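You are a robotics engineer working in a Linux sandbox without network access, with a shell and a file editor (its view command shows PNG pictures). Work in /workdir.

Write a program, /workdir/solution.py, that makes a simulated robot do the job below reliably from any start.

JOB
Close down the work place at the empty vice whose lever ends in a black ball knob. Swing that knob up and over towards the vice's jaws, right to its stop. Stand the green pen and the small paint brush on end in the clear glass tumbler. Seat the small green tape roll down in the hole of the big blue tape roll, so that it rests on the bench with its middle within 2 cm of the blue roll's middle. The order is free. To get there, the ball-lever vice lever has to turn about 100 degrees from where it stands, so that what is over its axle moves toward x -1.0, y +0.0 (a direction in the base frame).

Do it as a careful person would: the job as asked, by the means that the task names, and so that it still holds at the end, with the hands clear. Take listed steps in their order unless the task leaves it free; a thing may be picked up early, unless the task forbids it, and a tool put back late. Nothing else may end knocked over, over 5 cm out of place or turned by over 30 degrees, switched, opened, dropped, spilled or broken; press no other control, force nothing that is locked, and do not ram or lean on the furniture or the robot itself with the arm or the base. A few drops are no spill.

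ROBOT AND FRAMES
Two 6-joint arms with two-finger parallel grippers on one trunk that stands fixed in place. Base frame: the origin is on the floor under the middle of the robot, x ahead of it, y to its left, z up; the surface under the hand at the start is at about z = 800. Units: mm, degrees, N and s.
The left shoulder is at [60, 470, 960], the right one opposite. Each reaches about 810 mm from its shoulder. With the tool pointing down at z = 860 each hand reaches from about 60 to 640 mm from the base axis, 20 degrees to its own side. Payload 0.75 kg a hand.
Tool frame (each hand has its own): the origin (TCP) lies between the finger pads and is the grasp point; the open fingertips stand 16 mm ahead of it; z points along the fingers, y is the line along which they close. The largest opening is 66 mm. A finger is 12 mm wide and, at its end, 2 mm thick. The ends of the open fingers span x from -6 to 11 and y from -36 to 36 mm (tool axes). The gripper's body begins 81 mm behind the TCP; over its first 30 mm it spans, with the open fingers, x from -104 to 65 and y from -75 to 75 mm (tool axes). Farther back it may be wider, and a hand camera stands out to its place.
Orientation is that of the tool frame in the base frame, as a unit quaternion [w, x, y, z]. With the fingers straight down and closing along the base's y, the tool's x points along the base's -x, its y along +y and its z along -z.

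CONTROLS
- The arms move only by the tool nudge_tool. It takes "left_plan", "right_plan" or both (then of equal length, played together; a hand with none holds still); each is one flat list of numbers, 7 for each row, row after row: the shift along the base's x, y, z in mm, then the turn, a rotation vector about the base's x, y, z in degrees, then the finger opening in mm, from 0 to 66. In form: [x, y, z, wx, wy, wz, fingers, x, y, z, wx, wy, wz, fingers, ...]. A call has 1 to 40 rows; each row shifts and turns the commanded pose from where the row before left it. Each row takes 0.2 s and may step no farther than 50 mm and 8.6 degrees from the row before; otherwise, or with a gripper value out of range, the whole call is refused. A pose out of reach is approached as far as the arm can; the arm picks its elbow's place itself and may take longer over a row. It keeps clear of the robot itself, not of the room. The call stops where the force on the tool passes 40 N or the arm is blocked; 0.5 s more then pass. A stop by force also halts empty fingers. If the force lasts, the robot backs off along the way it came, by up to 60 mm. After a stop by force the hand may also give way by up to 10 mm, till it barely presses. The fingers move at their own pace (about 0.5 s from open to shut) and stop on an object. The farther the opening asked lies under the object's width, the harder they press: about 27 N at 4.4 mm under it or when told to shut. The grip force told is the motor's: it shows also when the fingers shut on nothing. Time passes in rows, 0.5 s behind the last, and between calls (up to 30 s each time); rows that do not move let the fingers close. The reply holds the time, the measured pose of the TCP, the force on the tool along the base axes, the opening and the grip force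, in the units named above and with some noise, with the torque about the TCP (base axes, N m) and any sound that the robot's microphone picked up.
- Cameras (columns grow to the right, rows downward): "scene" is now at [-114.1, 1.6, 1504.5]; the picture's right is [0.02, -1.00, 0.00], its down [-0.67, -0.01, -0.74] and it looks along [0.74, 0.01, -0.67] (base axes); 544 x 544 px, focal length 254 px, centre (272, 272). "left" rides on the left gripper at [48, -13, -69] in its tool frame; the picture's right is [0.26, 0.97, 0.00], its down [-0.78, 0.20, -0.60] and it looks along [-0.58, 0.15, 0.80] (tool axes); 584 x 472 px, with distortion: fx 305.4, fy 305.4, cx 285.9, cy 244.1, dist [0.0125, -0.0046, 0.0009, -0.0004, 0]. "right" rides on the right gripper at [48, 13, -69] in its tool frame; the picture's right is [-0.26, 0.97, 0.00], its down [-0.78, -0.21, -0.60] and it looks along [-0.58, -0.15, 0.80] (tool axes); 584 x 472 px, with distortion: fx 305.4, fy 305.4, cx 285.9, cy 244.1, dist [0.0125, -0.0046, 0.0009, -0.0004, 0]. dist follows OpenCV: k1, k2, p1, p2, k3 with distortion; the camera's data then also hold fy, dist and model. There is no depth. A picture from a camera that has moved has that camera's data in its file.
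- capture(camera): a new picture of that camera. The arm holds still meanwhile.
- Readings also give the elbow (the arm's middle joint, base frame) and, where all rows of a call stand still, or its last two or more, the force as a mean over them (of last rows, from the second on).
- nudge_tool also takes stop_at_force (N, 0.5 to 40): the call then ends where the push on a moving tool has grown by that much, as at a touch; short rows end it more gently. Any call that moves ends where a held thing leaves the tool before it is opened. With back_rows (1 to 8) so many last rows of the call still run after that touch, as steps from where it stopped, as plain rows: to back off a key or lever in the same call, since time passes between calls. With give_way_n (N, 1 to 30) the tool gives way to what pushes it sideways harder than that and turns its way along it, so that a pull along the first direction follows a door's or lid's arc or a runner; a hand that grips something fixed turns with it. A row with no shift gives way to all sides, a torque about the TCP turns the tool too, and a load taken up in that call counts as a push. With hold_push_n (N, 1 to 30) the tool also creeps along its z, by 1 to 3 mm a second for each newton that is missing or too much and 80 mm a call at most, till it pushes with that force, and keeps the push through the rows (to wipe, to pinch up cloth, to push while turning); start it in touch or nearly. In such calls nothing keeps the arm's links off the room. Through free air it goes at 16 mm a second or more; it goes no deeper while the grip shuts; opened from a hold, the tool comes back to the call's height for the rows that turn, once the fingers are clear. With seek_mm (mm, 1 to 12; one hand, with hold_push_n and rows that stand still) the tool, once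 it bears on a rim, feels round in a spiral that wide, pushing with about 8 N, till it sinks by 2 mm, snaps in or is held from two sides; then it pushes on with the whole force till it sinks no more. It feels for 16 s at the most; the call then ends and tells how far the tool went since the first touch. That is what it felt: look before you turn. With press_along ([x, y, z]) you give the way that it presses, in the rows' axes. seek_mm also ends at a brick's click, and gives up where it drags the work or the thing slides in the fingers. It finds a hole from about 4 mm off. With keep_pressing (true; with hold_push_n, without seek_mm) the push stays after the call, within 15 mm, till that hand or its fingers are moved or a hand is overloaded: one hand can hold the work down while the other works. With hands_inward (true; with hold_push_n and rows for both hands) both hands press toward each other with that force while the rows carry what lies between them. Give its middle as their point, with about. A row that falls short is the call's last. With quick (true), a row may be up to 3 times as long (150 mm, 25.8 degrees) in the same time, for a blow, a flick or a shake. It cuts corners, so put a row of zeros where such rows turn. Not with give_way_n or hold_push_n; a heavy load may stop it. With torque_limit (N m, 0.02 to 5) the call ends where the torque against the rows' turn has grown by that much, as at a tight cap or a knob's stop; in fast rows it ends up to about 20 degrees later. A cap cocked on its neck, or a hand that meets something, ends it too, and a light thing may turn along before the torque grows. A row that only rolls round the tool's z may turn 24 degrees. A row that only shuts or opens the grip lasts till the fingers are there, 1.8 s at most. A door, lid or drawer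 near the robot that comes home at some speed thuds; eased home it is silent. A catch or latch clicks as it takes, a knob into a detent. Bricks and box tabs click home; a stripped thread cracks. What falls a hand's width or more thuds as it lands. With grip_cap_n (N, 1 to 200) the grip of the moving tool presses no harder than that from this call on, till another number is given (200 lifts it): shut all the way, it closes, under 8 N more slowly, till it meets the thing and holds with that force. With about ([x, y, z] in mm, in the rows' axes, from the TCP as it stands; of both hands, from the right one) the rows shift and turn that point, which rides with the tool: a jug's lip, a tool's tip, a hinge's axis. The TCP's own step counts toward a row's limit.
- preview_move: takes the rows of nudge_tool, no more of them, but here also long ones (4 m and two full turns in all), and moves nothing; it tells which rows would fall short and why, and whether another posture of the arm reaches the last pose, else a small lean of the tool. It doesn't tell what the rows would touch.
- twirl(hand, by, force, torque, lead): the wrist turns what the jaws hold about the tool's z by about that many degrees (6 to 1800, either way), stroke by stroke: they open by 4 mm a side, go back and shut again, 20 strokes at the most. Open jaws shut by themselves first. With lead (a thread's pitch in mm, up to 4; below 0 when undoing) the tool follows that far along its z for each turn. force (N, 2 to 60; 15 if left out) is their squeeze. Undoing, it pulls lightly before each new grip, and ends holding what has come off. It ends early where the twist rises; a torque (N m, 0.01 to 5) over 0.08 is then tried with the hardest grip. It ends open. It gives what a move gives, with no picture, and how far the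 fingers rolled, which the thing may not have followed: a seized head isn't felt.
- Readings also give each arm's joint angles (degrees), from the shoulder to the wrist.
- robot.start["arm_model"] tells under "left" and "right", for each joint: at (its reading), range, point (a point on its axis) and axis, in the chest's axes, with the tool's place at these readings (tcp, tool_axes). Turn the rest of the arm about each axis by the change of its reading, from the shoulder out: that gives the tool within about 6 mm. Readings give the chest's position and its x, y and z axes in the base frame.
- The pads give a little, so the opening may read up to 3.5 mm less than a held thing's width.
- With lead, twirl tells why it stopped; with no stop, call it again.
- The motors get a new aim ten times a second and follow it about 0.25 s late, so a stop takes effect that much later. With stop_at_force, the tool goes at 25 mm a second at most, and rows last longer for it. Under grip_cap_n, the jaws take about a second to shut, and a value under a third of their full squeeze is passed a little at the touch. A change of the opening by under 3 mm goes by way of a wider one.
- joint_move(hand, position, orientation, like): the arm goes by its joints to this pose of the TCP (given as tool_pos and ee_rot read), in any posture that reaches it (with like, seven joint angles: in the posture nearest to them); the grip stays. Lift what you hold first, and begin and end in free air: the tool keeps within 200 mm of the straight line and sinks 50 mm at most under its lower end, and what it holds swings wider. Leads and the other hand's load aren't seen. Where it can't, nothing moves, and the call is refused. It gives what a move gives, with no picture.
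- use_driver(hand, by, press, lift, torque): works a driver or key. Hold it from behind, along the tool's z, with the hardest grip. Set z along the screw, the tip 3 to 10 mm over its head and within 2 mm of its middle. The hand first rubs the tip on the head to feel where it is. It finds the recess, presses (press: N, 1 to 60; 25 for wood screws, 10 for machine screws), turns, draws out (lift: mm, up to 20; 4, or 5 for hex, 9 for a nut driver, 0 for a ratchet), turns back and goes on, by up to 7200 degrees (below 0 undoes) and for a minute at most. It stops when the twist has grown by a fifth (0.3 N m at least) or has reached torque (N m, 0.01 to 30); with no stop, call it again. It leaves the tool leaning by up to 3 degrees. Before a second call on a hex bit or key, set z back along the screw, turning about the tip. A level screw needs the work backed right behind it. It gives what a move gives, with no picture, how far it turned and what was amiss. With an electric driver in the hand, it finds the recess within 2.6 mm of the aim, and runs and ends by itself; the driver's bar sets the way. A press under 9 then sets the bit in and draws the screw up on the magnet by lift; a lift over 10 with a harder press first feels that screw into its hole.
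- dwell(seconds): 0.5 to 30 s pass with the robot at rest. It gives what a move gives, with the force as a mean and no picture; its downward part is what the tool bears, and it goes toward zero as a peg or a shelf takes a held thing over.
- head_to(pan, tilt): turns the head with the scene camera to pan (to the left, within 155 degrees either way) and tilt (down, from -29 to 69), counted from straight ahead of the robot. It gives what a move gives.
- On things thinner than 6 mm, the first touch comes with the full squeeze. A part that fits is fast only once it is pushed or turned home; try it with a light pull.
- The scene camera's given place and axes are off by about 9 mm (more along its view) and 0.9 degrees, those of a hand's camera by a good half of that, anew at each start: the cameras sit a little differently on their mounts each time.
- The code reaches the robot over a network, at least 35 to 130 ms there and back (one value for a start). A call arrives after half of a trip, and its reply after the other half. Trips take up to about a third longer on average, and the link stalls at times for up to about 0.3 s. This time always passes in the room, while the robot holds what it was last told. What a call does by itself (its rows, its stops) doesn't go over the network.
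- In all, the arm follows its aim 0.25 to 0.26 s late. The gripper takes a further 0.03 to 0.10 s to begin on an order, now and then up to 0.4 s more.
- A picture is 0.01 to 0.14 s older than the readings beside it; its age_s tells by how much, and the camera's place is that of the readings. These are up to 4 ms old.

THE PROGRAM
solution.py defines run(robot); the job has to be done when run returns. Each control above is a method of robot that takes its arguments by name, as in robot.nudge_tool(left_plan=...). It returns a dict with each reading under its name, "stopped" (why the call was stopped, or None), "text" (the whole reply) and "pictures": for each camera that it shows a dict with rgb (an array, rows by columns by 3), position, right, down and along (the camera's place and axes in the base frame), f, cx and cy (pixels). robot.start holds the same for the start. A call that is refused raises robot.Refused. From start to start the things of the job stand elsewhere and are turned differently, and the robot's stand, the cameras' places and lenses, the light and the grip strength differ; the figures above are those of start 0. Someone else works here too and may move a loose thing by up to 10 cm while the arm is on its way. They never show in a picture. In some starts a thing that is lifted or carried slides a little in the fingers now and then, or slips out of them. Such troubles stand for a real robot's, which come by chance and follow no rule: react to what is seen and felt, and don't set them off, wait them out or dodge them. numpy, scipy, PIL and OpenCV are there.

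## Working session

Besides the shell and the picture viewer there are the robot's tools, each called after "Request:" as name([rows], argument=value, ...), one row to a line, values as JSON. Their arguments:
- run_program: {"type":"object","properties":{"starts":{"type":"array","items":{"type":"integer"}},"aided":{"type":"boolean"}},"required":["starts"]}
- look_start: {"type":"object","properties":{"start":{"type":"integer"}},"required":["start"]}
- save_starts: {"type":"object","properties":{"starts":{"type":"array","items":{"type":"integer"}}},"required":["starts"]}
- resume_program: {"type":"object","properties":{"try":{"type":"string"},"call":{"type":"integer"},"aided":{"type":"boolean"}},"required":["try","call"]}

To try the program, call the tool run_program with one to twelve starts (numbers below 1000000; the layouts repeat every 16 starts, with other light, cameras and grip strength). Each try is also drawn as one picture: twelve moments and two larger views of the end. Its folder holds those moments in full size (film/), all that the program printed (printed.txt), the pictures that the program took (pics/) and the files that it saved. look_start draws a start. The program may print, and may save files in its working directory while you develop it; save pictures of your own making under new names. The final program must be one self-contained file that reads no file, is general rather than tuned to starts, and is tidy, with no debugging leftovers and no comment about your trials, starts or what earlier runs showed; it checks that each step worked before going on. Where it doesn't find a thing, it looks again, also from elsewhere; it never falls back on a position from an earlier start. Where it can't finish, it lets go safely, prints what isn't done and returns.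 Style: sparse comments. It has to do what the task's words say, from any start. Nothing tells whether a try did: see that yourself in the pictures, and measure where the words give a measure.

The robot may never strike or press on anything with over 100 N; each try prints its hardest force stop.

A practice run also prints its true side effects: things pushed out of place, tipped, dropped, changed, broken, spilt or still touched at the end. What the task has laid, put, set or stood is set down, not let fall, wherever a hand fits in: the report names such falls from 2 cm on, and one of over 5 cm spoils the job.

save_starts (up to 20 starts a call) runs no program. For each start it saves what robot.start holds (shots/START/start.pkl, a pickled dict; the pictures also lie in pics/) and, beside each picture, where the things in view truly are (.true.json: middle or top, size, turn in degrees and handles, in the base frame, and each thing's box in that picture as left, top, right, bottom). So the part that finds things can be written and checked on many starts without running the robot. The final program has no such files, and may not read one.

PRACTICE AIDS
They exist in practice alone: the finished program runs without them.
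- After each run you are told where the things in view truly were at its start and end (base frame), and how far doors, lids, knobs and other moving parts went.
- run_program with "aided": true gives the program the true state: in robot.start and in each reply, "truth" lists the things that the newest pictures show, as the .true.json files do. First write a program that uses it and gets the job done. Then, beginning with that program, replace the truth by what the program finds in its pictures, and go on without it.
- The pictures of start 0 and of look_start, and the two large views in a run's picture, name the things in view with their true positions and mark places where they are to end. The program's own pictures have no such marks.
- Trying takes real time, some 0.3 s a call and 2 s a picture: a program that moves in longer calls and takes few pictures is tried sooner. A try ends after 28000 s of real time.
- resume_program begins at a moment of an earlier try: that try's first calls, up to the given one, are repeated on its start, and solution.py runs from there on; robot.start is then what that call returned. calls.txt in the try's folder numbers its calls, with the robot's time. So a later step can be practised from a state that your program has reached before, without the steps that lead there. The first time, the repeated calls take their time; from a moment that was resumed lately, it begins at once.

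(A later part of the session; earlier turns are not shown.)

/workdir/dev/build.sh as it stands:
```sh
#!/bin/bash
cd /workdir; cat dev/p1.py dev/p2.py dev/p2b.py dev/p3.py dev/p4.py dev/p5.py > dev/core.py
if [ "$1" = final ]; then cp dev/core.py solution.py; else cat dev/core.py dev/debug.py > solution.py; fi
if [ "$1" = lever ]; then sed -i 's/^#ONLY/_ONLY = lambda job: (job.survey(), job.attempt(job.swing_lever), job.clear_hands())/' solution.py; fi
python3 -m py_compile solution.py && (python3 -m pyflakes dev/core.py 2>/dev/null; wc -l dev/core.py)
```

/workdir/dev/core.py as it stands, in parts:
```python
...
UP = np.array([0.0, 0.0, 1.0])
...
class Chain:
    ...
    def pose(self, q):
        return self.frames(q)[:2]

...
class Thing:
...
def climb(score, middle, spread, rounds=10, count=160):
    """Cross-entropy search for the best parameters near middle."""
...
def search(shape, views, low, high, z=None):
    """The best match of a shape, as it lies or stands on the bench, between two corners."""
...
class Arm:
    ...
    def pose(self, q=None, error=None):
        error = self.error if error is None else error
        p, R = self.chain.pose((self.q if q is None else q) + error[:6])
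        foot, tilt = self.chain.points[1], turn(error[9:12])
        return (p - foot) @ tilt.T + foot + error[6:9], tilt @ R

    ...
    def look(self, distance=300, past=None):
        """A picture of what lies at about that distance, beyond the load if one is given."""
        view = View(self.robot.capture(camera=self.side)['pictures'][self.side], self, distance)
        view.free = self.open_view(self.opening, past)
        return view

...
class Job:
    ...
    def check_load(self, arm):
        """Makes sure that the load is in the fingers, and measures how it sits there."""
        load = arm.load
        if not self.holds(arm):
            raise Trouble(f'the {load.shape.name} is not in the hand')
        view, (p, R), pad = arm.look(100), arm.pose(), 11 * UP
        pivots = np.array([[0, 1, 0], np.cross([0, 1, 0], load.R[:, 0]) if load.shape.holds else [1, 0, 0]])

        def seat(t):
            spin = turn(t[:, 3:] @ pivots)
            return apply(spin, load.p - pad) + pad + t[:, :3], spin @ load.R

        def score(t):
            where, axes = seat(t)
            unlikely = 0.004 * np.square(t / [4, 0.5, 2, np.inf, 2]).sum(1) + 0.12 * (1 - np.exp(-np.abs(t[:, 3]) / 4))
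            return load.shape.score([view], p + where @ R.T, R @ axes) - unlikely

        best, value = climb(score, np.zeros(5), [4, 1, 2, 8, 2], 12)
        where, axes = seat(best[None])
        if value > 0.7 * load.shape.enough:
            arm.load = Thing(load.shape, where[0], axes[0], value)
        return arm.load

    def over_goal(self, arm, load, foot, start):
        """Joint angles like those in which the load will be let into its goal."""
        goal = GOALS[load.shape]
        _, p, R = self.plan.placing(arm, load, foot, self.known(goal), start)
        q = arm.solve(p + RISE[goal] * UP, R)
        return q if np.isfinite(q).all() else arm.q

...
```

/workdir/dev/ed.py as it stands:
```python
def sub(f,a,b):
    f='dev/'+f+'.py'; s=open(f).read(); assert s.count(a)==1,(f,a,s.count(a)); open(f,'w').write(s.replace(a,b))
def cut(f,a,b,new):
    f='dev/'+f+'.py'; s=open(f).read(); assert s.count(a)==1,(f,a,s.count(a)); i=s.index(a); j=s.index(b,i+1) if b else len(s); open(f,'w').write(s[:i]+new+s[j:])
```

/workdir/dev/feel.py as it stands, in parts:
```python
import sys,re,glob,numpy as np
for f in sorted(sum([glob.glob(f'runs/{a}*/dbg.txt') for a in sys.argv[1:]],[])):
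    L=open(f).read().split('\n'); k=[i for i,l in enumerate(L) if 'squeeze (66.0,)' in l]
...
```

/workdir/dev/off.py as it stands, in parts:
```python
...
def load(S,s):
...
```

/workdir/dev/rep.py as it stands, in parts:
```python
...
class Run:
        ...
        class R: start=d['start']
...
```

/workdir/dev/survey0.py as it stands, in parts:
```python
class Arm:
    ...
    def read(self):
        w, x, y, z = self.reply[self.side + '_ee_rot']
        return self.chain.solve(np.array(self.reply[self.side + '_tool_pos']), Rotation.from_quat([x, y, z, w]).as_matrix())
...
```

```bash
cd /workdir && grep -l HAND runs/*/dbg.txt | tr '\n' ' '; echo; grep -n "check_load" runs/02[245]*/dbg.txt | cut -c1-140 | grep -v "green roll" | sed 's/runs\///; s/\/dbg.txt//' | head -120
```

```text
runs/013_start0/dbg.txt runs/013_start1/dbg.txt runs/013_start2/dbg.txt runs/013_start4/dbg.txt runs/013_start6/dbg.txt runs/013_start7/dbg.txt runs/014_start0/dbg.txt runs/014_start1/dbg.txt runs/014_start10/dbg.txt runs/014_start11/dbg.txt runs/014_start4/dbg.txt runs/014_start9/dbg.txt runs/023_start2/dbg.txt runs/023_start7/dbg.txt 
022_start13:68:115 check_load  -> <brush [ 1.9  0.  10.5] ax[92  0 40] s0.76>
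022_start13:129:180 check_load  -> <brush [ 3.6  0.1 10.7] ax[92  0 39] s0.75>
022_start13:134:184 check_load  -> <brush [3.8 0.7 9.4] ax[89  2 46] s0.62>
022_start13:165:213 check_load  -> <pen [46.3 -0.3 31.4] ax[-92   0 -40] s0.77>
022_start13:170:217 check_load  -> <pen [46.   0.2 32.1] ax[-91  -1 -41] s0.77>
022_start14:64:111 check_load  -> <brush [ 1.3 -0.1 10.6] ax[97  0 24] s0.76>
022_start14:69:115 check_load  -> <brush [ 2.5 -0.1  9.2] ax[97  3 24] s0.54>
022_start14:101:144 check_load  -> <pen [47.2 -0.1 14.4] ax[100   0   7] s0.77>
022_start14:106:148 check_load  -> <pen [44.9  1.  13. ] ax[100   2   4] s0.73>
022_start15:68:115 check_load  -> <brush [ 1.7  0.1 12.1] ax[92  0 39] s0.73>
022_start15:73:119 check_load  -> <brush [ 1.9  0.1 10.4] ax[93  4 37] s0.67>
022_start15:109:152 check_load  -> <pen [43.5  1.  31.9] ax[92  1 39] s0.77>
022_start15:114:156 check_load  -> <pen [43.1  0.4 31.1] ax[91  1 40] s0.75>
022_start18:64:111 check_load  -> <brush [1.9 0.1 9.7] ax[92 -1 40] s0.76>
022_start18:69:115 check_load  -> <brush [ 1.1 -0.2 10.2] ax[90 -1 44] s0.54>
022_start18:98:141 check_load  -> <pen [43.8 -0.2 30. ] ax[92  0 39] s0.80>
022_start18:103:145 check_load  -> <pen [43.1 -0.7 25.5] ax[94  0 35] s0.75>
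022_start19:60:107 check_load  -> <brush [ 1.8  0.  10.9] ax[97  0 24] s0.76>
022_start19:90:136 check_load  -> <brush [ 2.6 -0.1 10. ] ax[94 -1 35] s0.74>
022_start19:95:140 check_load  -> <brush [ 0.8 -0.1  9.8] ax[94 -2 33] s0.56>
022_start19:124:166 check_load  -> <pen [50.4 -0.4 16.2] ax[-100    1   -8] s0.74>
022_start19:129:170 check_load  -> <pen [49.7  0.2 13.3] ax[-100    0   -5] s0.71>
022_start21:67:115 check_load  -> <brush [ 0.5  0.5 12.6] ax[94 -1 34] s0.78>
022_start21:72:119 check_load  -> <brush [ 1.8  0.1 11.7] ax[95 -1 32] s0.71>
022_start21:103:147 check_load  -> <pen [47.6  0.9 36.6] ax[-90  -1 -44] s0.79>
022_start21:108:151 check_load  -> <pen [48.6 -0.9 40. ] ax[-86   2 -50] s0.77>
024_start22:60:107 check_load  -> <brush [ 2.2  0.3 12.6] ax[91  0 41] s0.78>
024_start22:65:111 check_load  -> <brush [ 2.9  0.3 10.7] ax[91 -1 41] s0.70>
024_start22:98:141 check_load  -> <pen [45.6  0.7 24.1] ax[97  1 26] s0.77>
024_start22:103:145 check_load  -> <pen [45.4  0.4 22.4] ax[97  0 26] s0.73>
024_start24:66:113 check_load  -> <brush [ 0.6 -0.3  8.8] ax[100  -2   9] s0.74>
024_start24:71:117 check_load  -> <brush [ 3.4 -0.5  9.1] ax[99 -5  9] s0.44>
024_start24:102:146 check_load  -> <pen [49.3 -0.2 35.4] ax[-91   0 -41] s0.77>
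024_start24:107:151 check_load  -> <pen [52.6 -0.2 34.6] ax[-91   0 -41] s0.71>
024_start25:64:111 check_load  -> <brush [3.7 0.4 9. ] ax[91  4 41] s0.68>
024_start25:69:115 check_load  -> <brush [3.2 0.2 8.6] ax[91  1 41] s0.74>
024_start25:99:143 check_load  -> <pen [39.2  0.6 32.3] ax[91  1 41] s0.79>
024_start25:104:147 check_load  -> <pen [39.5 -0.1 30.8] ax[91 -1 41] s0.74>
024_start26:75:121 check_load  -> <brush [ 2.  -0.1 11.9] ax[92  0 40] s0.74>
024_start26:80:125 check_load  -> <brush [ 2.  -0.5 12.2] ax[92 -1 40] s0.50>
024_start26:111:153 check_load  -> <pen [51.8 -0.1 26.1] ax[97  0 26] s0.77>
024_start26:116:157 check_load  -> <pen [54.5 -0.1 25.9] ax[97  0 26] s0.77>
024_start28:84:135 check_load  -> <brush [ 2.6 -0.  11.1] ax[91  0 41] s0.76>
024_start28:89:139 check_load  -> <brush [ 4.5 -0.4  8.6] ax[91  6 41] s0.68>
024_start28:120:168 check_load  -> <pen [49.2 -0.4 32.4] ax[92 -1 40] s0.80>
024_start28:125:172 check_load  -> <pen [51.1  1.1 33.1] ax[92  1 40] s0.77>
024_start32:68:115 check_load  -> <brush [2.8 0.1 9.6] ax[91  2 41] s0.67>
024_start32:73:119 check_load  -> <brush [ 4.1 -0.1  7.9] ax[91 -1 41] s0.64>
024_start32:112:155 check_load  -> <pen [52.  -0.5 26.2] ax[97 -1 25] s0.77>
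024_start32:117:159 check_load  -> <pen [52.   0.6 25.8] ax[97  0 25] s0.76>
024_start36:84:125 check_load  -> <brush [ 2.9  0.  10.8] ax[91  0 40] s0.75>
024_start36:89:129 check_load  -> <brush [ 3.1 -0.   9.1] ax[91 -1 40] s0.72>
024_start36:123:160 check_load  -> <pen [55.4 -0.3 16.1] ax[-100    0   -8] s0.73>
024_start36:128:164 check_load  -> <pen [57.6  0.2 16.1] ax[-100   -1   -8] s0.65>
025_start34:65:112 check_load  -> <brush [ 2.  -0.1 10.4] ax[97 -1 26] s0.74>
025_start34:70:116 check_load  -> <brush [ 3.1 -0.3  8.5] ax[97  0 26] s0.73>
025_start34:98:141 check_load  -> <pen [46.3 -0.2 30.4] ax[91  0 41] s0.77>
025_start34:103:145 check_load  -> <pen [43.1  0.1 29.9] ax[91  0 41] s0.77>
025_start35:80:130 check_load  -> <brush [1.8 0.4 9.8] ax[96  4 26] s0.76>
025_start35:85:134 check_load  -> <brush [ 2.   0.3 10.9] ax[96  1 26] s0.53>
025_start35:122:168 check_load  -> <pen [50.3  0.3 15.6] ax[-100    0   -9] s0.73>
025_start35:127:172 check_load  -> <pen [47.8  0.4 14.5] ax[-100   -1   -9] s0.72>
025_start37:67:114 check_load  -> <brush [ 2.6  0.5 11.9] ax[91  0 41] s0.77>
025_start37:72:118 check_load  -> <brush [ 4.6  0.5 11. ] ax[91  1 41] s0.75>
025_start37:107:150 check_load  -> <pen [48.9  1.9 33.3] ax[-91  -3 -41] s0.79>
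025_start37:136:178 check_load  -> <pen [49.3 -0.1 32.4] ax[-91   0 -41] s0.80>
025_start37:141:182 check_load  -> <pen [50.4  0.9 32.9] ax[-91  -1 -41] s0.77>
025_start38:61:108 check_load  -> <brush [ 2.2  0.2 11.3] ax[91 -1 41] s0.75>
025_start38:66:112 check_load  -> <brush [6.5 0.3 7.6] ax[96  1 27] s0.34>
025_start38:113:155 check_load  -> <pen [51.1 -0.6 15.8] ax[-100    1   -9] s0.78>
025_start38:118:159 check_load  -> <pen [51.  -0.1 15.4] ax[-100    0   -9] s0.78>
025_start39:64:111 check_load  -> <brush [ 1.8 -0.4  9. ] ax[97 -3 26] s0.76>
025_start39:69:115 check_load  -> <brush [ 2.4 -0.8  8.1] ax[97  4 26] s0.71>
025_start39:103:146 check_load  -> <pen [49.2 -0.3 31.5] ax[91  0 41] s0.77>
025_start39:108:150 check_load  -> <pen [50.1  0.8 31.3] ax[91  2 41] s0.73>
025_start40:83:133 check_load  -> <brush [ 1.8  0.  10.2] ax[100   0   9] s0.77>
025_start40:88:137 check_load  -> <brush [ 2.   0.1 11. ] ax[100  -1   9] s0.67>
025_start40:122:168 check_load  -> <pen [48.3 -0.2 15.7] ax[100   0   8] s0.77>
025_start40:127:172 check_load  -> <pen [48.1  0.3 14.6] ax[100   0   8] s0.66>
025_start41:65:112 check_load  -> <brush [ 3.  -0.2 10.8] ax[91 -1 41] s0.77>
025_start41:70:116 check_load  -> <brush [ 3.8 -0.9 11.8] ax[91  1 41] s0.71>
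025_start41:102:145 check_load  -> <pen [46.3 -0.5 30.1] ax[91  0 40] s0.77>
025_start41:107:149 check_load  -> <pen [45.1 -0.8 28.6] ax[91 -1 40] s0.74>
025_start42:68:115 check_load  -> <brush [ 2.   0.1 10.6] ax[92  0 40] s0.77>
025_start42:73:119 check_load  -> <brush [3.1 0.2 9.4] ax[92  1 40] s0.73>
025_start42:104:147 check_load  -> <pen [52.2 -0.2 25.6] ax[97  0 26] s0.77>
025_start42:109:151 check_load  -> <pen [55.   0.2 25.3] ax[97  0 26] s0.73>
025_start43:67:114 check_load  -> <brush [ 1.5 -0.2  9.1] ax[100   0   9] s0.76>
025_start43:72:118 check_load  -> <brush [ 2.2 -0.2  9.4] ax[100   2   9] s0.51>
025_start43:102:145 check_load  -> <pen [52.4  0.3 15.7] ax[100   0   9] s0.75>
025_start43:107:149 check_load  -> <pen [56.2  0.8 14. ] ax[100   1   9] s0.69>
025_start44:72:118 check_load  -> <brush [ 3.2 -0.3  9.9] ax[91 -3 41] s0.74>
025_start44:77:122 check_load  -> <brush [4.2 0.1 8.7] ax[99  1 14] s0.52>
025_start44:226:332 check_load  -> <pen [-3.8 -0.2  9.3] ax[-100    2   -8] s0.77>
025_start45:80:130 check_load  -> <brush [ 1.9  0.1 10.5] ax[91  0 41] s0.79>
025_start45:85:134 check_load  -> <brush [ 2.6 -0.5  9.2] ax[91  0 41] s0.60>
025_start45:115:161 check_load  -> <pen [49.6 -0.7 17.8] ax[100  -1   9] s0.73>
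025_start45:120:165 check_load  -> <pen [47.6 -0.2 16.8] ax[100   0   9] s0.73>
025_start49:66:113 check_load  -> <brush [ 2.5 -0.2  9.4] ax[97 -1 26] s0.79>
025_start49:71:117 check_load  -> <brush [ 3.  -0.4  8.2] ax[97 -2 26] s0.51>
025_start49:108:151 check_load  -> <pen [48.4 -0.4 15.5] ax[100   0   9] s0.77>
025_start49:113:155 check_load  -> <pen [47.5 -0.9 13.8] ax[100  -1   9] s0.75>
```

```bash
cd /workdir && cat dev/rep.py dev/t11.py; grep -h HAND runs/014_start*/dbg.txt | grep -v "green roll" | awk '{print $3,$0}' | cut -c1-110 | uniq -f 4 | head -70
```

```text
import pickle,numpy as np,json,sys,glob,os,cv2
sys.path.insert(0,'dev')
import core as S
from PIL import Image
np.set_printoptions(precision=2,suppress=True,linewidth=200)
SH={s.name:s for s in (S.GREEN_ROLL,S.BLUE_ROLL,S.TUMBLER,S.PEN,S.BRUSH,S.BALL)}
class Run:
    def __init__(self,run):
        self.dir=glob.glob(f'runs/{run}*')[0] if not os.path.isdir(run) else run
        self.d=d=pickle.load(open(self.dir+'/dbg.pkl','rb'))
        class R: start=d['start']
        self.arms={k:S.Arm(R,k) for k in ['left','right']}
        for a,e in zip(self.arms.values(),d['errors']): a.error=e
        files=[f for f in sorted(glob.glob(self.dir+'/pics/*.png'),key=lambda f:int(os.path.basename(f).split('_')[0])) if 'scene' not in f and not os.path.basename(f).startswith('000')]
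        self.info={v['call']:dict(v,file=f) for v,f in zip(d['views'],files)}
    def view(self,call,distance=None):
        v=self.info[call]; pic=json.load(open(v['file'][:-4]+'.json')); pic['rgb']=np.array(Image.open(v['file']).convert('RGB'))
        arm=self.arms[v['side']]; view=S.View(pic,arm,distance or (v['args'][0] if v['args'] else 300))
        load=v['load'] and S.Thing(SH[v['load'][0]],*v['load'][1:])
        view.rgb=pic['rgb']; view.load=load; view.opening=v['opening']
        view.free=arm.open_view(v['opening'],load if v.get('past',True) else None)
        return view
def draw(view,things=(),scale=1,mask=True):
    im=view.rgb.astype(np.uint8).copy()
    if mask: im[view.free==0]=im[view.free==0]//2+np.uint8([60,0,0])
    im=cv2.resize(im,None,fx=scale,fy=scale)
    for t in things:
        R=t.shape.facing(view,t.p,t.R) if t.shape in (S.PEN,S.BALL) else t.R
        for look,cells in t.shape.cells.items():
            for k,c in enumerate([(255,255,0),(255,0,255)]):
                for u in view.project(t.p+cells[:,k]@R.T):
                    if np.abs(u).max()<3000: cv2.circle(im,tuple(int(x) for x in (u+.5)*scale),1,c,-1)
    return im
def save(ims,name='dev/a.png',cols=3):
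    ims=list(ims)
    while len(ims)%cols and len(ims)>cols: ims.append(np.zeros_like(ims[0]))
    Image.fromarray(np.vstack([np.hstack(ims[i:i+cols]) for i in range(0,len(ims),cols)])).save(name)
from rep import *
import re,time
def job(run):
    r=Run(run); things={}
    for l in open(r.dir+'/dbg.txt'):
        m=re.match(r' *(\d+) search  -> <(.*?) \[(.*?)\] ax\[(.*?)\]',l)
        if m and int(m[1])<=53: things[SH[m[2]]]=S.Thing(SH[m[2]],np.array(m[3].split(),float),S.turn(S.bearing(np.array(m[4].split(),float))*S.UP))
    room=S.Room.__new__(S.Room); room.things=things; room.height=r.d['height']; room.front=222.
    x,y,room.levels=[room.LOW[k]+room.STEP*np.arange(n) for k,n in enumerate(room.SIZE)]; room.ground=np.stack(np.meshgrid(x,y,[0.],indexing='ij'),-1)[:,:,0]; room.place_vice()
    return r,S.Planner(room),things
if __name__=='__main__':
  for s in sys.argv[1:]:
    r,plan,things=job('013_start'+s); arms=list(r.arms.values())
    c,ax,arm=min([(*plan.swing(a,35.3),a) for a in arms],key=lambda t:t[0])
    print(s,'lever',arm.side,round(c,1),'elbow',[int(arm.solve(plan.room.axle+197*S.lever_line(a),ax(a))[2]) for a in (35,50,70,90)],end=' ')
    for sh in (S.BRUSH,):
        t=time.time(); arm,p,R,foot=plan.picking(arms,things[sh],things[S.TUMBLER]); load=S.in_hand(things[sh],p,R); c,p2,R2=plan.placing(arm,load,foot,things[S.TUMBLER])
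        arm.load=load; arm.reply=dict(arm.reply,**{arm.side+'_opening':16}); arm.grip=0
        vs=plan.viewpoints(arm,things[S.TUMBLER],arm.solve(p2+110*S.UP,R2),180); arm.load=None
        print(sh.name,'grip %.0f tilt %.0f cost %.1f'%((p-things[sh].p)@things[sh].R[:,0],np.degrees(np.arcsin(R[2,0])),c),'slants',[int(np.degrees(np.arccos(S.unit(arm.camera(q)[0]-things[S.TUMBLER].p)[2]))) for q in vs],'%.1fs'%(time.time()-t))
brush 109   HAND brush true [27. -1. 14.] pitch 26 len 30 model pitch 23 len 27
brush 111   HAND brush true [26.  1. 14.] pitch 29 len 29 model pitch 19 len 27
brush 113   HAND brush true [27.  1. 15.] pitch 28 len 31 model pitch 19 len 27
brush 115   HAND brush true [28.  1. 15.] pitch 28 len 32 model pitch 16 len 28
brush 116   HAND brush true [28. -0. 15.] pitch 28 len 31 model pitch 16 len 28
brush 117   HAND brush true [27.  0. 15.] pitch 28 len 31 model pitch 16 len 28
brush 118   HAND brush true [27. -0. 15.] pitch 28 len 31 model pitch 16 len 28
brush 119   HAND brush true [28. -1. 15.] pitch 28 len 32 model pitch 16 len 28
brush 120   HAND brush true [28.  0. 15.] pitch 28 len 31 model pitch 16 len 28
pen 141   HAND pen true [43.  0. 23.] pitch 28 len 49 model pitch 25 len 47
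pen 143   HAND pen true [41.  1. 22.] pitch 28 len 47 model pitch 23 len 50
pen 145   HAND pen true [43.  0. 24.] pitch 29 len 49 model pitch 23 len 50
pen 147   HAND pen true [43.  1. 24.] pitch 29 len 49 model pitch 26 len 52
pen 148   HAND pen true [42.  0. 23.] pitch 29 len 48 model pitch 26 len 52
pen 149   HAND pen true [43.  0. 23.] pitch 28 len 48 model pitch 26 len 52
brush 113   HAND brush true [32. -2. 10.] pitch 17 len 33 model pitch 12 len 26
brush 115   HAND brush true [33. -3.  9.] pitch 16 len 34 model pitch 8 len 30
brush 117   HAND brush true [33. -3.  7.] pitch 11 len 34 model pitch 8 len 30
brush 119   HAND brush true [33. -3.  7.] pitch 12 len 34 model pitch 12 len 28
brush 120   HAND brush true [33. -3.  7.] pitch 13 len 34 model pitch 12 len 28
brush 121   HAND brush true [32. -3.  7.] pitch 13 len 33 model pitch 12 len 28
brush 122   HAND brush true [33. -3.  7.] pitch 12 len 34 model pitch 12 len 28
brush 123   HAND brush true [33. -3.  7.] pitch 13 len 33 model pitch 12 len 28
brush 124   HAND brush true [33. -2.  8.] pitch 14 len 34 model pitch 12 len 28
pen 146   HAND pen true [58.  0.  7.] pitch 7 len 59 model pitch 6 len 54
pen 148   HAND pen true [60.  0.  7.] pitch 7 len 61 model pitch 7 len 50
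pen 150   HAND pen true [60. -0.  6.] pitch 6 len 60 model pitch 7 len 50
pen 152   HAND pen true [60. -0.  6.] pitch 5 len 61 model pitch 3 len 50
pen 153   HAND pen true [60. -1.  6.] pitch 6 len 61 model pitch 3 len 50
pen 154   HAND pen true [60. -0.  6.] pitch 6 len 60 model pitch 3 len 50
pen 155   HAND pen true [59. -0.  5.] pitch 5 len 60 model pitch 3 len 50
pen 156   HAND pen true [60. -0.  6.] pitch 6 len 60 model pitch 3 len 50
pen 157   HAND pen true [60. -0.  6.] pitch 5 len 61 model pitch 3 len 50
pen 158   HAND pen true [60.  0.  6.] pitch 5 len 60 model pitch 3 len 50
brush 134   HAND brush true [27.  1. 12.] pitch 23 len 29 model pitch 23 len 26
brush 136   HAND brush true [ 42. -25.  86.] pitch 64 len 99 model pitch 20 len 26
brush 163   HAND brush true [ 5.  4. 46.] pitch 83 len 46 model pitch 22 len 27
brush 192   HAND brush true [27.  1. 13.] pitch 26 len 30 model pitch 23 len 27
brush 194   HAND brush true [25.  2. 16.] pitch 33 len 30 model pitch 23 len 27
brush 196   HAND brush true [24.  2. 17.] pitch 35 len 29 model pitch 23 len 27
brush 198   HAND brush true [24.  2. 16.] pitch 34 len 29 model pitch 24 len 26
brush 199   HAND brush true [24.  1. 17.] pitch 34 len 30 model pitch 24 len 26
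brush 200   HAND brush true [25.  2. 17.] pitch 34 len 30 model pitch 24 len 26
brush 202   HAND brush true [24.  1. 16.] pitch 33 len 29 model pitch 24 len 26
brush 203   HAND brush true [24.  2. 16.] pitch 33 len 29 model pitch 24 len 26
pen 225   HAND pen true [56.  1. 17.] pitch 17 len 59 model pitch 16 len 56
pen 227   HAND pen true [55.  1. 18.] pitch 18 len 58 model pitch 14 len 54
pen 229   HAND pen true [-23.   7. 269.] pitch 95 len 270 model pitch 14 len 54
pen 270   HAND pen true [57. -0.  8.] pitch 8 len 58 model pitch 5 len 56
pen 272   HAND pen true [55.  1.  8.] pitch 8 len 56 model pitch 5 len 53
pen 274   HAND pen true [57.  0.  9.] pitch 9 len 58 model pitch 5 len 53
pen 276   HAND pen true [56. -0.  9.] pitch 9 len 57 model pitch -0 len 51
pen 277   HAND pen true [56. -1.  9.] pitch 9 len 57 model pitch -0 len 51
pen 279   HAND pen true [56. -1.  8.] pitch 8 len 57 model pitch -0 len 51
pen 280   HAND pen true [56. -2.  8.] pitch 8 len 56 model pitch -0 len 51
brush 107   HAND brush true [29. -0.  3.] pitch 6 len 30 model pitch 1 len 27
brush 109   HAND brush true [33. -1.  2.] pitch 4 len 33 model pitch 2 len 27
brush 111   HAND brush true [33. -1.  1.] pitch 2 len 33 model pitch 2 len 27
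brush 113   HAND brush true [33. -1.  1.] pitch 3 len 33 model pitch -8 len 32
brush 114   HAND brush true [33. -0.  2.] pitch 3 len 33 model pitch -8 len 32
brush 116   HAND brush true [33. -1.  2.] pitch 3 len 33 model pitch -8 len 32
pen 139   HAND pen true [42. -0. 22.] pitch 27 len 47 model pitch 27 len 47
pen 141   HAND pen true [44. -1. 22.] pitch 26 len 50 model pitch 24 len 49
pen 143   HAND pen true [45. -1. 22.] pitch 26 len 50 model pitch 24 len 49
pen 145   HAND pen true [44. -1. 22.] pitch 26 len 50 model pitch 22 len 51
pen 146   HAND pen true [45. -1. 22.] pitch 26 len 50 model pitch 22 len 51
pen 147   HAND pen true [44. -2. 22.] pitch 27 len 49 model pitch 22 len 51
brush 136   HAND brush true [26. -1. 14.] pitch 27 len 30 model pitch 20 len 27
brush 138   HAND brush true [26.  1. 13.] pitch 26 len 28 model pitch 21 len 27
brush 140   HAND brush true [27. -0. 15.] pitch 28 len 31 model pitch 21 len 27
```

```bash
cd /workdir && mkdir -p dev/bak025 && cp dev/p*.py dev/bak025/ && cat > /tmp/e1.py <<'EOF'
import sys; sys.path.insert(0,'dev')
from ed import *
cut('p5','''        view, (p, R), pad = arm.look(100), arm.pose(), 11 * UP
''','''    def over_goal''','''        view, (p, R) = arm.look(100), arm.pose()

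        def score(t):
            return load.shape.score([view], p + (load.p + t) @ R.T, R @ load.R) - 0.004 * np.square(t / [4, 0.5, 2]).sum(1)

        slide, value = climb(score, np.zeros(3), [4, 1, 2], 12)
        if value > load.shape.enough:
            arm.load = Thing(load.shape, load.p + slide, load.R, value)
        return arm.load

''')
EOF
python3 /tmp/e1.py && dev/build.sh && cat > dev/cl.py <<'EOF'
from rep import *
import re
for d in sorted(sum([glob.glob(f'runs/{a}*') for a in sys.argv[1:]],[])):
    if not os.path.exists(d+'/dbg.pkl'): continue
    r=Run(d); out=[]; prev=None
    for c,v in r.info.items():
        if v['args']==(100,) and v['load']:
            view=r.view(c); arm=r.arms[v['side']]; load=view.load; p,R=arm.pose(v['q'])
            def score(t): return load.shape.score([view], p + (load.p + t) @ R.T, R @ load.R) - 0.004 * np.square(t / [4, 0.5, 2]).sum(1)
            t,val=S.climb(score,np.zeros(3),[4,1,2],12)
            out.append('%s %.0f %.0f %.0f s%.2f'%(load.shape.name[0],*t,val))
    print(d[5:].replace('start',''),' | '.join(out))
EOF
export OMP_NUM_THREADS=1; python3 dev/cl.py 022 024 025
```

```text
1414 dev/core.py
022_13 g 1 0 0 s0.79 | g -0 0 -0 s0.78 | b 1 0 -0 s0.76 | b -0 0 1 s0.75 | b -0 1 -1 s0.55 | p -1 0 -0 s0.77 | p -0 0 1 s0.77
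022_14 g 1 0 1 s0.81 | g 0 0 0 s0.83 | b 1 -0 -1 s0.76 | b 1 0 -1 s0.53 | p -2 -0 -0 s0.78 | p -1 0 -1 s0.73
022_15 g -0 0 0 s0.79 | g -0 0 0 s0.79 | b -0 -0 -1 s0.73 | b -0 1 2 s0.60 | p -2 0 -0 s0.78 | p -1 -0 -1 s0.75
022_18 g 0 -0 1 s0.81 | g -1 0 0 s0.82 | b 0 -0 -0 s0.74 | b -2 0 1 s0.54 | p 5 0 0 s0.80 | p -0 0 -2 s0.74
022_19 g 0 0 1 s0.80 | g -0 0 0 s0.80 | b -0 0 -0 s0.76 | b -1 -0 -0 s0.74 | b -2 0 -0 s0.56 | p -0 -0 0 s0.74 | p -1 0 -1 s0.71
022_21 g 1 0 2 s0.80 | g -0 -0 -0 s0.80 | b 1 -1 -2 s0.77 | b 1 -0 -1 s0.70 | p 1 -0 0 s0.79 | p 0 -1 -1 s0.76
024_22 g -0 0 0 s0.81 | g 0 0 0 s0.82 | b -0 -0 0 s0.78 | b 1 -0 -2 s0.70 | p -3 0 -0 s0.77 | p -1 -0 -2 s0.73
024_24 g 0 0 0 s0.79 | g -0 0 0 s0.80 | b -1 -0 -1 s0.74 | b 1 -0 0 s0.44 | p 1 0 1 s0.78 | p -2 0 1 s0.73
024_25 g 2 0 0 s0.80 | g 0 0 -0 s0.80 | b 2 0 -2 s0.68 | b -0 -1 -1 s0.72 | p -6 -0 -1 s0.79 | p 0 -0 -2 s0.74
024_26 g 2 0 1 s0.81 | g -0 0 0 s0.81 | b -0 -0 -1 s0.74 | b 1 -0 0 s0.51 | p 3 0 0 s0.77 | p 3 0 0 s0.77
024_28 g 1 0 -0 s0.77 | g 0 -0 0 s0.77 | b 1 -0 -2 s0.76 | b 3 0 -3 s0.63 | p 4 0 0 s0.80 | p 2 0 0 s0.78
024_32 g 1 0 0 s0.79 | g 0 0 0 s0.79 | b 1 0 -3 s0.67 | b 1 -0 -1 s0.64 | p 3 -0 -0 s0.77 | p 0 0 -0 s0.77
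024_36 g 1 -0 0 s0.79 | b 0 0 -1 s0.75 | b -0 -0 -2 s0.72 | p 2 -0 -0 s0.73 | p 1 0 0 s0.65 | g -0 0 0 s0.77 | g 0 0 0 s0.77
025_34 g 1 0 0 s0.80 | g -0 0 0 s0.80 | b -1 -0 1 s0.75 | b 2 -0 -2 s0.73 | p 1 0 -0 s0.77 | p -3 0 -0 s0.77
025_35 g 1 -0 0 s0.77 | g 1 -0 0 s0.77 | b 1 0 -1 s0.77 | b 0 -1 1 s0.51 | p -1 -0 -0 s0.73 | p -3 -0 -1 s0.72
025_37 g 0 0 2 s0.81 | g -0 0 0 s0.82 | b 1 0 1 s0.77 | b 2 0 -1 s0.74 | p -8 1 2 s0.73 | p 3 0 -0 s0.80 | p 0 1 2 s0.76
025_38 g 0 0 1 s0.80 | g -0 -0 1 s0.80 | b 2 -0 -1 s0.74 | b 8 1 -7 s0.36 | p -1 -0 -0 s0.78 | p 0 1 -0 s0.77
025_39 g 1 0 -0 s0.80 | g 0 -0 0 s0.80 | b 1 -0 -1 s0.77 | b 1 1 0 s0.61 | p -2 0 0 s0.77 | p 2 1 1 s0.71
025_40 g 0 0 2 s0.80 | g -0 0 1 s0.80 | b 0 0 -1 s0.77 | b 1 -0 0 s0.66 | p -2 -0 -1 s0.77 | p 1 0 -1 s0.66
025_41 g 3 -0 0 s0.82 | g 0 -0 -0 s0.83 | b 1 0 -1 s0.77 | b -1 0 2 s0.70 | p -1 0 -0 s0.77 | p -2 1 -1 s0.74
025_42 g 1 0 2 s0.80 | g -1 0 1 s0.81 | b 1 0 -1 s0.77 | b 1 -0 -1 s0.74 | p 4 0 0 s0.77 | p 2 0 -0 s0.72
025_43 g 1 -0 1 s0.77 | g 0 0 0 s0.77 | b 1 -0 -0 s0.75 | b 1 -0 1 s0.50 | p 2 -0 2 s0.75 | p 4 -0 -2 s0.69
025_44 g -1 0 -0 s0.79 | g 0 0 0 s0.79 | b 1 0 -1 s0.75 | b 4 2 -6 s0.45 | p 1 -0 -1 s0.77
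025_45 g 1 0 0 s0.79 | g 0 0 -0 s0.79 | b -1 0 -1 s0.79 | b 0 -0 -1 s0.61 | p -1 -0 -1 s0.73 | p -1 0 -1 s0.73
025_49 g 0 0 0 s0.80 | g -0 -0 -0 s0.80 | b -0 -0 -0 s0.79 | b 0 -0 -1 s0.52 | p -1 -0 -1 s0.78 | p -2 0 -1 s0.75
```

```bash
cd /workdir && sed -n 66,100p runs/025_start44/dbg.txt | cut -c1-170; echo; sed -n 56,82p runs/025_start38/dbg.txt | cut -c1-170
```

```text
112   move r [ 284. -419.  856.] err [ 0.6  0.2 -0.5] dq [-1  0  0  1 -2 -1] F [0 0 5] o 44.0 t 201.4
113 confirm  -> <brush [ 281.2 -425.3  808.1] ax[-32 -95   0] s0.84>
114   move r [ 284. -419.  824.] err [ 0.5 -0.1  0. ] dq [ 0  0  0 -2 -1  2] F [3 1 7] o 44.0 t 203.3
115   move r [ 284. -419.  818.] err [0.5 0.2 1. ] dq [ 1 -2  0 -2  2  2] F [ 4  3 11] o 44.0 t 204.7
116   squeeze (0,) o 15.7 gf 32.4 shift [-0.9  0.2  0.1]
117   move r [ 283. -417.  857.] err [ 0.5  1.3 -0.8] dq [ 1  2 -2  2 -1 -2] F [  0   0 -12] o 15.7 t 208.3
118 check_load  -> <brush [ 3.2 -0.3  9.9] ax[91 -3 41] s0.74>
118 pick (brush) -> right
119   move r [ 288. -206.  960.] err [ 0.  -1.7 -0. ] dq [-1  0  0 -2  4  1] F [  1   0 -10] o 15.7 t 212.2
120 confirm  -> <tumbler [ 360.6 -156.7  894.8] ax[100   0   0] s0.65>
121   move r [ 344. -147. 1032.] err [-1.3  0.2 -3.5] dq [ 1  2  5 -1 -1 -1] F [-18 -10  -4] o 15.7 t 215.4
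122 check_load  -> <brush [4.2 0.1 8.7] ax[99  1 14] s0.52>
123   move r [ 344. -147. 1034.] err [-1.8 -0.3 -0.3] dq [ 1 -4  6 -2 -3 -4] F [1 2 4] o 15.7 t 217.3
124   move r [ 347. -145. 1005.] err [ 0.4  1.6 17.4] dq [ -1 -11 -10  16  11  11] F [ 0 -2 20] o 15.7 t 219.2
125   move r [ 343. -144.  971.] err [-0.8  1.4 -5.9] dq [ 2  3  5 -2 -8 -9] F [-3 -1  5] o 15.5 t 221.2
126   move r [ 343. -145.  944.] err [-0.7  0.9 -0.5] dq [ 2  1 -1  0  0  3] F [0 1 7] o 15.3 t 222.8
127   move r [ 344. -146.  945.] err [-0.3  0.   0.4] dq [ 1 -1 -1 -3  1  1] F [17 11 -6] o 15.3 t 224.2
128   move r [ 344. -147.  926.] err [-0.3 -1.4  2. ] dq [ 0 -4  0 -4  2  1] F [-2 -1 10] o 15.3 t 225.9
129   move r [ 345. -145.  926.] err [1.  0.9 2.2] dq [ 0  0 -3  3  2 -1] F [-6 -4  8] o 15.3 t 227.3
129 carried  -> <brush [ 339.5 -141.7  919.4] ax[ 20 -11 -97] s1.00>
130   squeeze (29.3,) o 29.3 gf 0.4 shift [ 0.3 -0.2 -0.9]
131   move r [ 389. -174.  942.] err [-0.1 -2.7 -3.2] dq [-2  2  3 -4  1 -2] F [-20  -8   2] o 29.3 t 231.0
131 let_go (right 14 (0 55)) -> None
131 place (right) -> None
132   move r [ 331. -194.  981.] err [ 0.6 -1.1 -1.1] dq [-2  0  3  1 -2 -3] F [-3 -2  2] o 65.9 t 234.6
134   move r [ 368. -159.  991.] err [ 1.5 -1.8 -2. ] dq [-1  1  1 -6 -1 -1] F [-13 -14  -5] o 65.9 t 236.6
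136   move r [ 328. -128.  981.] err [ 0.2 -0.6 -1.1] dq [ 0  0  3 -1 -2  2] F [11 17  3] o 65.9 t 239.3
137 search  -> <tumbler [ 316.  -128.7  892.1] ax[100   0   0] s0.07>
138   move r [ 293. -189. 1079.] err [-0.6  0.8  1.4] dq [ 0  0 -4  2  3  0] F [-1  0 -8] o 65.9 t 242.3
140   move r [ 398. -187. 1084.] err [-1.5 -1.1 -2.3] dq [ 0 -3  9  1 -3  0] F [-15 -13 -11] o 65.9 t 244.6
142   move r [ 259.  -72. 1063.] err [ 0.5  0.2 -0.3] dq [ 0  0  1 -1 -1 -1] F [ 4 20  6] o 65.9 t 247.8
143 search  -> <tumbler [ 307.1 -125.1  890.7] ax[100   0   0] s0.21>
144   move r [ 223.  -62. 1003.] err [-0.2  0.6 -2.6] dq [ 1  5 -2  0  2 -1] F [1 4 6] o 65.9 t 251.1
146   move r [ 246. -172.  954.] err [0.9 1.8 1.6] dq [ 0  2 -5 -1  2  3] F [-1 -3  4] o 65.9 t 253.6
148   move r [ 319. -128.  980.] err [1.  0.2 1.4] dq [ 0  0 -2 -2  1 -2] F [ -8 -12  -3] o 65.9 t 256.4

103 confirm  -> <brush [ 285.9 -303.   806.8] ax[ 41 -91   0] s0.82>
104   move r [ 284. -296.  824.] err [0.2 0.8 0.6] dq [ 2 -1  0 -3  0  3] F [2 1 7] o 44.1 t 179.2
105   move r [ 283. -297.  817.] err [0.  0.2 0.9] dq [ 1  0 -2  0  4  1] F [-1  2  6] o 44.1 t 180.6
106   squeeze (0,) o 15.7 gf 28.8 shift [-0.1 -0.7  0.2]
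107   move r [ 283. -298.  858.] err [-0.5 -0.2  0.1] dq [-1  0 -1  4  2 -6] F [  0  -2 -10] o 15.7 t 184.1
108 check_load  -> <brush [ 2.2  0.2 11.3] ax[91 -1 41] s0.75>
108 pick (brush) -> right
109   move r [ 297. -105.  970.] err [ 0.9 -1.5 -1.2] dq [-1  1  0 -2  2  4] F [ -8 -16  -4] o 15.7 t 188.4
110 confirm  -> <tumbler [294.5 -14.3 893.8] ax[100   0   0] s0.45>
111   move r [ 278.   -1. 1033.] err [-1.5  1.3 -2.2] dq [ 3  2  0 -2 -1  1] F [-17 -18  -6] o 15.7 t 192.3
112 check_load  -> <brush [6.5 0.3 7.6] ax[96  1 27] s0.34>
113   move r [ 275.    0. 1036.] err [-0.5  1.   0.8] dq [ 1 -1 -1 -2 -2 -3] F [1 4 5] o 15.7 t 194.1
114   move r [275.  -1. 989.] err [-0.5 -0.6  0.2] dq [ 0 -2  4  1 -1 -1] F [-6 -5  2] o 15.7 t 196.0
115   move r [275.   0. 980.] err [ 2.  -0.6  1.2] dq [-2  1 -4  1  3  2] F [-1 -3  2] o 15.7 t 197.6
116   move r [274.   0. 947.] err [ 0.5 -0.2  1.2] dq [-1 -1 -1  0  1  1] F [4 2 6] o 15.7 t 199.3
117   move r [273.   1. 945.] err [-0.9  0.1 -0.6] dq [ 1 -2  4  0 -3 -1] F [5 4 5] o 15.7 t 200.7
118   move r [274.   1. 943.] err [ 0.4 -0.  -2.1] dq [ 0  2  0  0 -1 -1] F [2 2 2] o 15.7 t 202.1
119   move r [273.   1. 946.] err [-0.7  0.3 -0. ] dq [ 1 -1  1 -1 -2 -1] F [12 12 -5] o 15.7 t 203.4
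120   move r [273.  -0. 928.] err [-0.  -0.7  2.2] dq [ 0 -4  2  0  0 -1] F [2 3 4] o 15.7 t 205.2
121   move r [273.   0. 927.] err [-0.  -0.3  1.1] dq [ 0 -3  2 -1 -2  1] F [-2 -7  4] o 15.7 t 206.5
121 carried  -> <brush [270.2   1.9 917.3] ax[ 20 -11 -97] s1.00>
122   squeeze (29.7,) o 29.7 gf 0.1 shift [-1.2  0.8  0.3]
123   move r [312. -24. 954.] err [-1.5 -0.8 -0.1] dq [ 0 -4  9  1 -3 -1] F [-18 -14   0] o 29.7 t 210.3
123 let_go (right 14 (0 55)) -> None
123 place (right) -> None
124   move r [ 296.  -13. 1005.] err [-0.6  1.   1.5] dq [ 1  0 -2  1  1  1] F [ 0  0 -7] o 65.8 t 213.4
126   move r [251. -36. 995.] err [-0.4  0.   1.3] dq [ 1 -1 -2 -2  2  2] F [11 18  3] o 65.8 t 215.5
```

```bash
cd /workdir && cat > dev/low.py <<'EOF'
import sys,re,glob,numpy as np
for f in sorted(sum([glob.glob(f'runs/{a}*/dbg.txt') for a in sys.argv[1:]],[])):
    L=open(f).read().split('\n'); out=[]
    for i,l in enumerate(L):
        if ' carried ' in l and ' squeeze ' in L[i+1] and ' move ' in L[i-1]:
            j=i-1; z=[]
            while ' move ' in L[j] or 'confirm' in L[j]:
                if ' move ' in L[j]: z.insert(0,float(re.search(r'err \[(.*?)\]',L[j])[1].split()[2]))
                j-=1
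            out.append(l.split('<')[1][0]+' '+' '.join('%.0f'%v for v in z))
    print(f[5:-8].replace('start',''),' | '.join(out))
EOF
python3 dev/low.py 022 024 025; grep -n "pen" runs/025_start49/dbg.txt | cut -c1-150 | tail -8
```

```text
022_13 g -1 2 0 -2 -1 -1 1 | b 2 1 2 -1 -0 2 | p -1 0
022_14 g 0 0 1 | b -0 1 2 2 | p 0 -2 0 6 6
022_15 g -0 -1 1 2 | b 3 -1 1 1 -1 3 3 | p -0 -1 4 -0 2
022_18 g -0 1 | b -2 1 -2 1 1 | p -1 1 -0 3 3
022_19 g -2 -0 0 | b -2 1 -0 4 4 | p -3 0 2 2
022_21 g -2 -2 1 2 -2 -1 | b -1 -1 -0 0 1 1 1 | p -2 1 0 -0
024_22 g 1 0 | b 0 1 -1 -0 0 | p -3 3 2 2 0 0 0 1
024_23 
024_24 g 1 -0 -1 | b -2 1 -3 -1 0 1 2 | p 2 -2 -1 -0 1 -1 2 1
024_25 g -2 1 1 -0 0 | b -1 0 0 -0 | p -2 1 -0 -2 -0 -0 -2 0 4 4
024_26 g -2 3 2 -1 -1 2 1 | b 0 -2 -0 -0 1 | p 1 1 0 -2 2 -0 -0
024_27 
024_28 g -2 -2 -0 1 3 3 | b -0 -0 -0 0 0 | p -2 -1 1 -1
024_32 g -0 2 -0 1 | b -2 1 -1 2 -3 -4 -1 1 3 2 | p -1 -1 3 1 -2 -1 1 0
024_33 
024_36 g 0 0 | b -0 0 0 -1 -2 -1 1 1 | p -3 -1 -3 2 -1 -1 -1 0 | g -0 0
025_34 g 2 -1 0 0 | b 0 -0 1 0 | p -0 0 -1 0 2 1
025_35 g 1 -0 -1 1 | b -2 -3 -1 -2 1 -0 -1 0 -0 1 1 | p 1 0 0 -2 -1 1 3 3
025_37 g 3 -2 3 -3 -2 4 3 | b -1 -0 -0 -1 1 0 1 | p 0 -0 -1 -1 1
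025_38 g 1 -1 -0 1 | b 1 0 1 1 -1 -2 -0 2 1 | p 1 0 1 -2 3 -2 2 2 0
025_39 g -1 -1 1 2 -1 2 | b -0 -2 -1 1 -2 -1 2 -0 2 0 | p 0 -0 4 -1 1
025_40 g 0 -1 1 1 -0 -0 2 | b -4 -1 -1 -1 1 0 -0 | p 4 1 -2 -1 6 -1 -1 -0 4 4
025_41 g 0 1 | b -2 -1 0 -2 | p 2 1 -3 -1 1 0 1
025_42 g -1 -1 -3 3 0 -1 | b -0 -1 -1 1 | p 2 0 -1 0 -0 1
025_43 g 0 1 -0 1 0 2 2 | b 2 1 0 -1 2 | p -2 0 1 -1 -1 1 -0 -0 2 2
025_44 g 0 0 2 | b -0 17 -6 -0 0 2 2 | p -1 3
025_45 g -0 1 | b -1 -1 2 0 0 | p -2 -4 -2 -0 2 -2 -0 2
025_49 g 0 1 1 | b -2 -1 2 1 -2 -1 1 | p 4 -0 0 2 -2 -1 0 0 -0 3 3
108:151 check_load  -> <pen [48.4 -0.4 15.5] ax[100   0   9] s0.77>
109:151 pick (pen) -> right
113:155 check_load  -> <pen [47.5 -0.9 13.8] ax[100  -1   9] s0.75>
125:166 carried  -> <pen [ 282.6 -119.7  890.4] ax[ 19  -9 -98] s1.00>
134:174 search_tumbler  -> <pen [ 272.5 -109.7  884.6] ax[ 32 -28 -90] s0.70>
135:174 is_put (pen) -> .
190:234 search_tumbler  -> <pen [ 274.7 -112.3  881.1] ax[-33  30  89] s0.78>
191:234 is_put (pen) -> .
```

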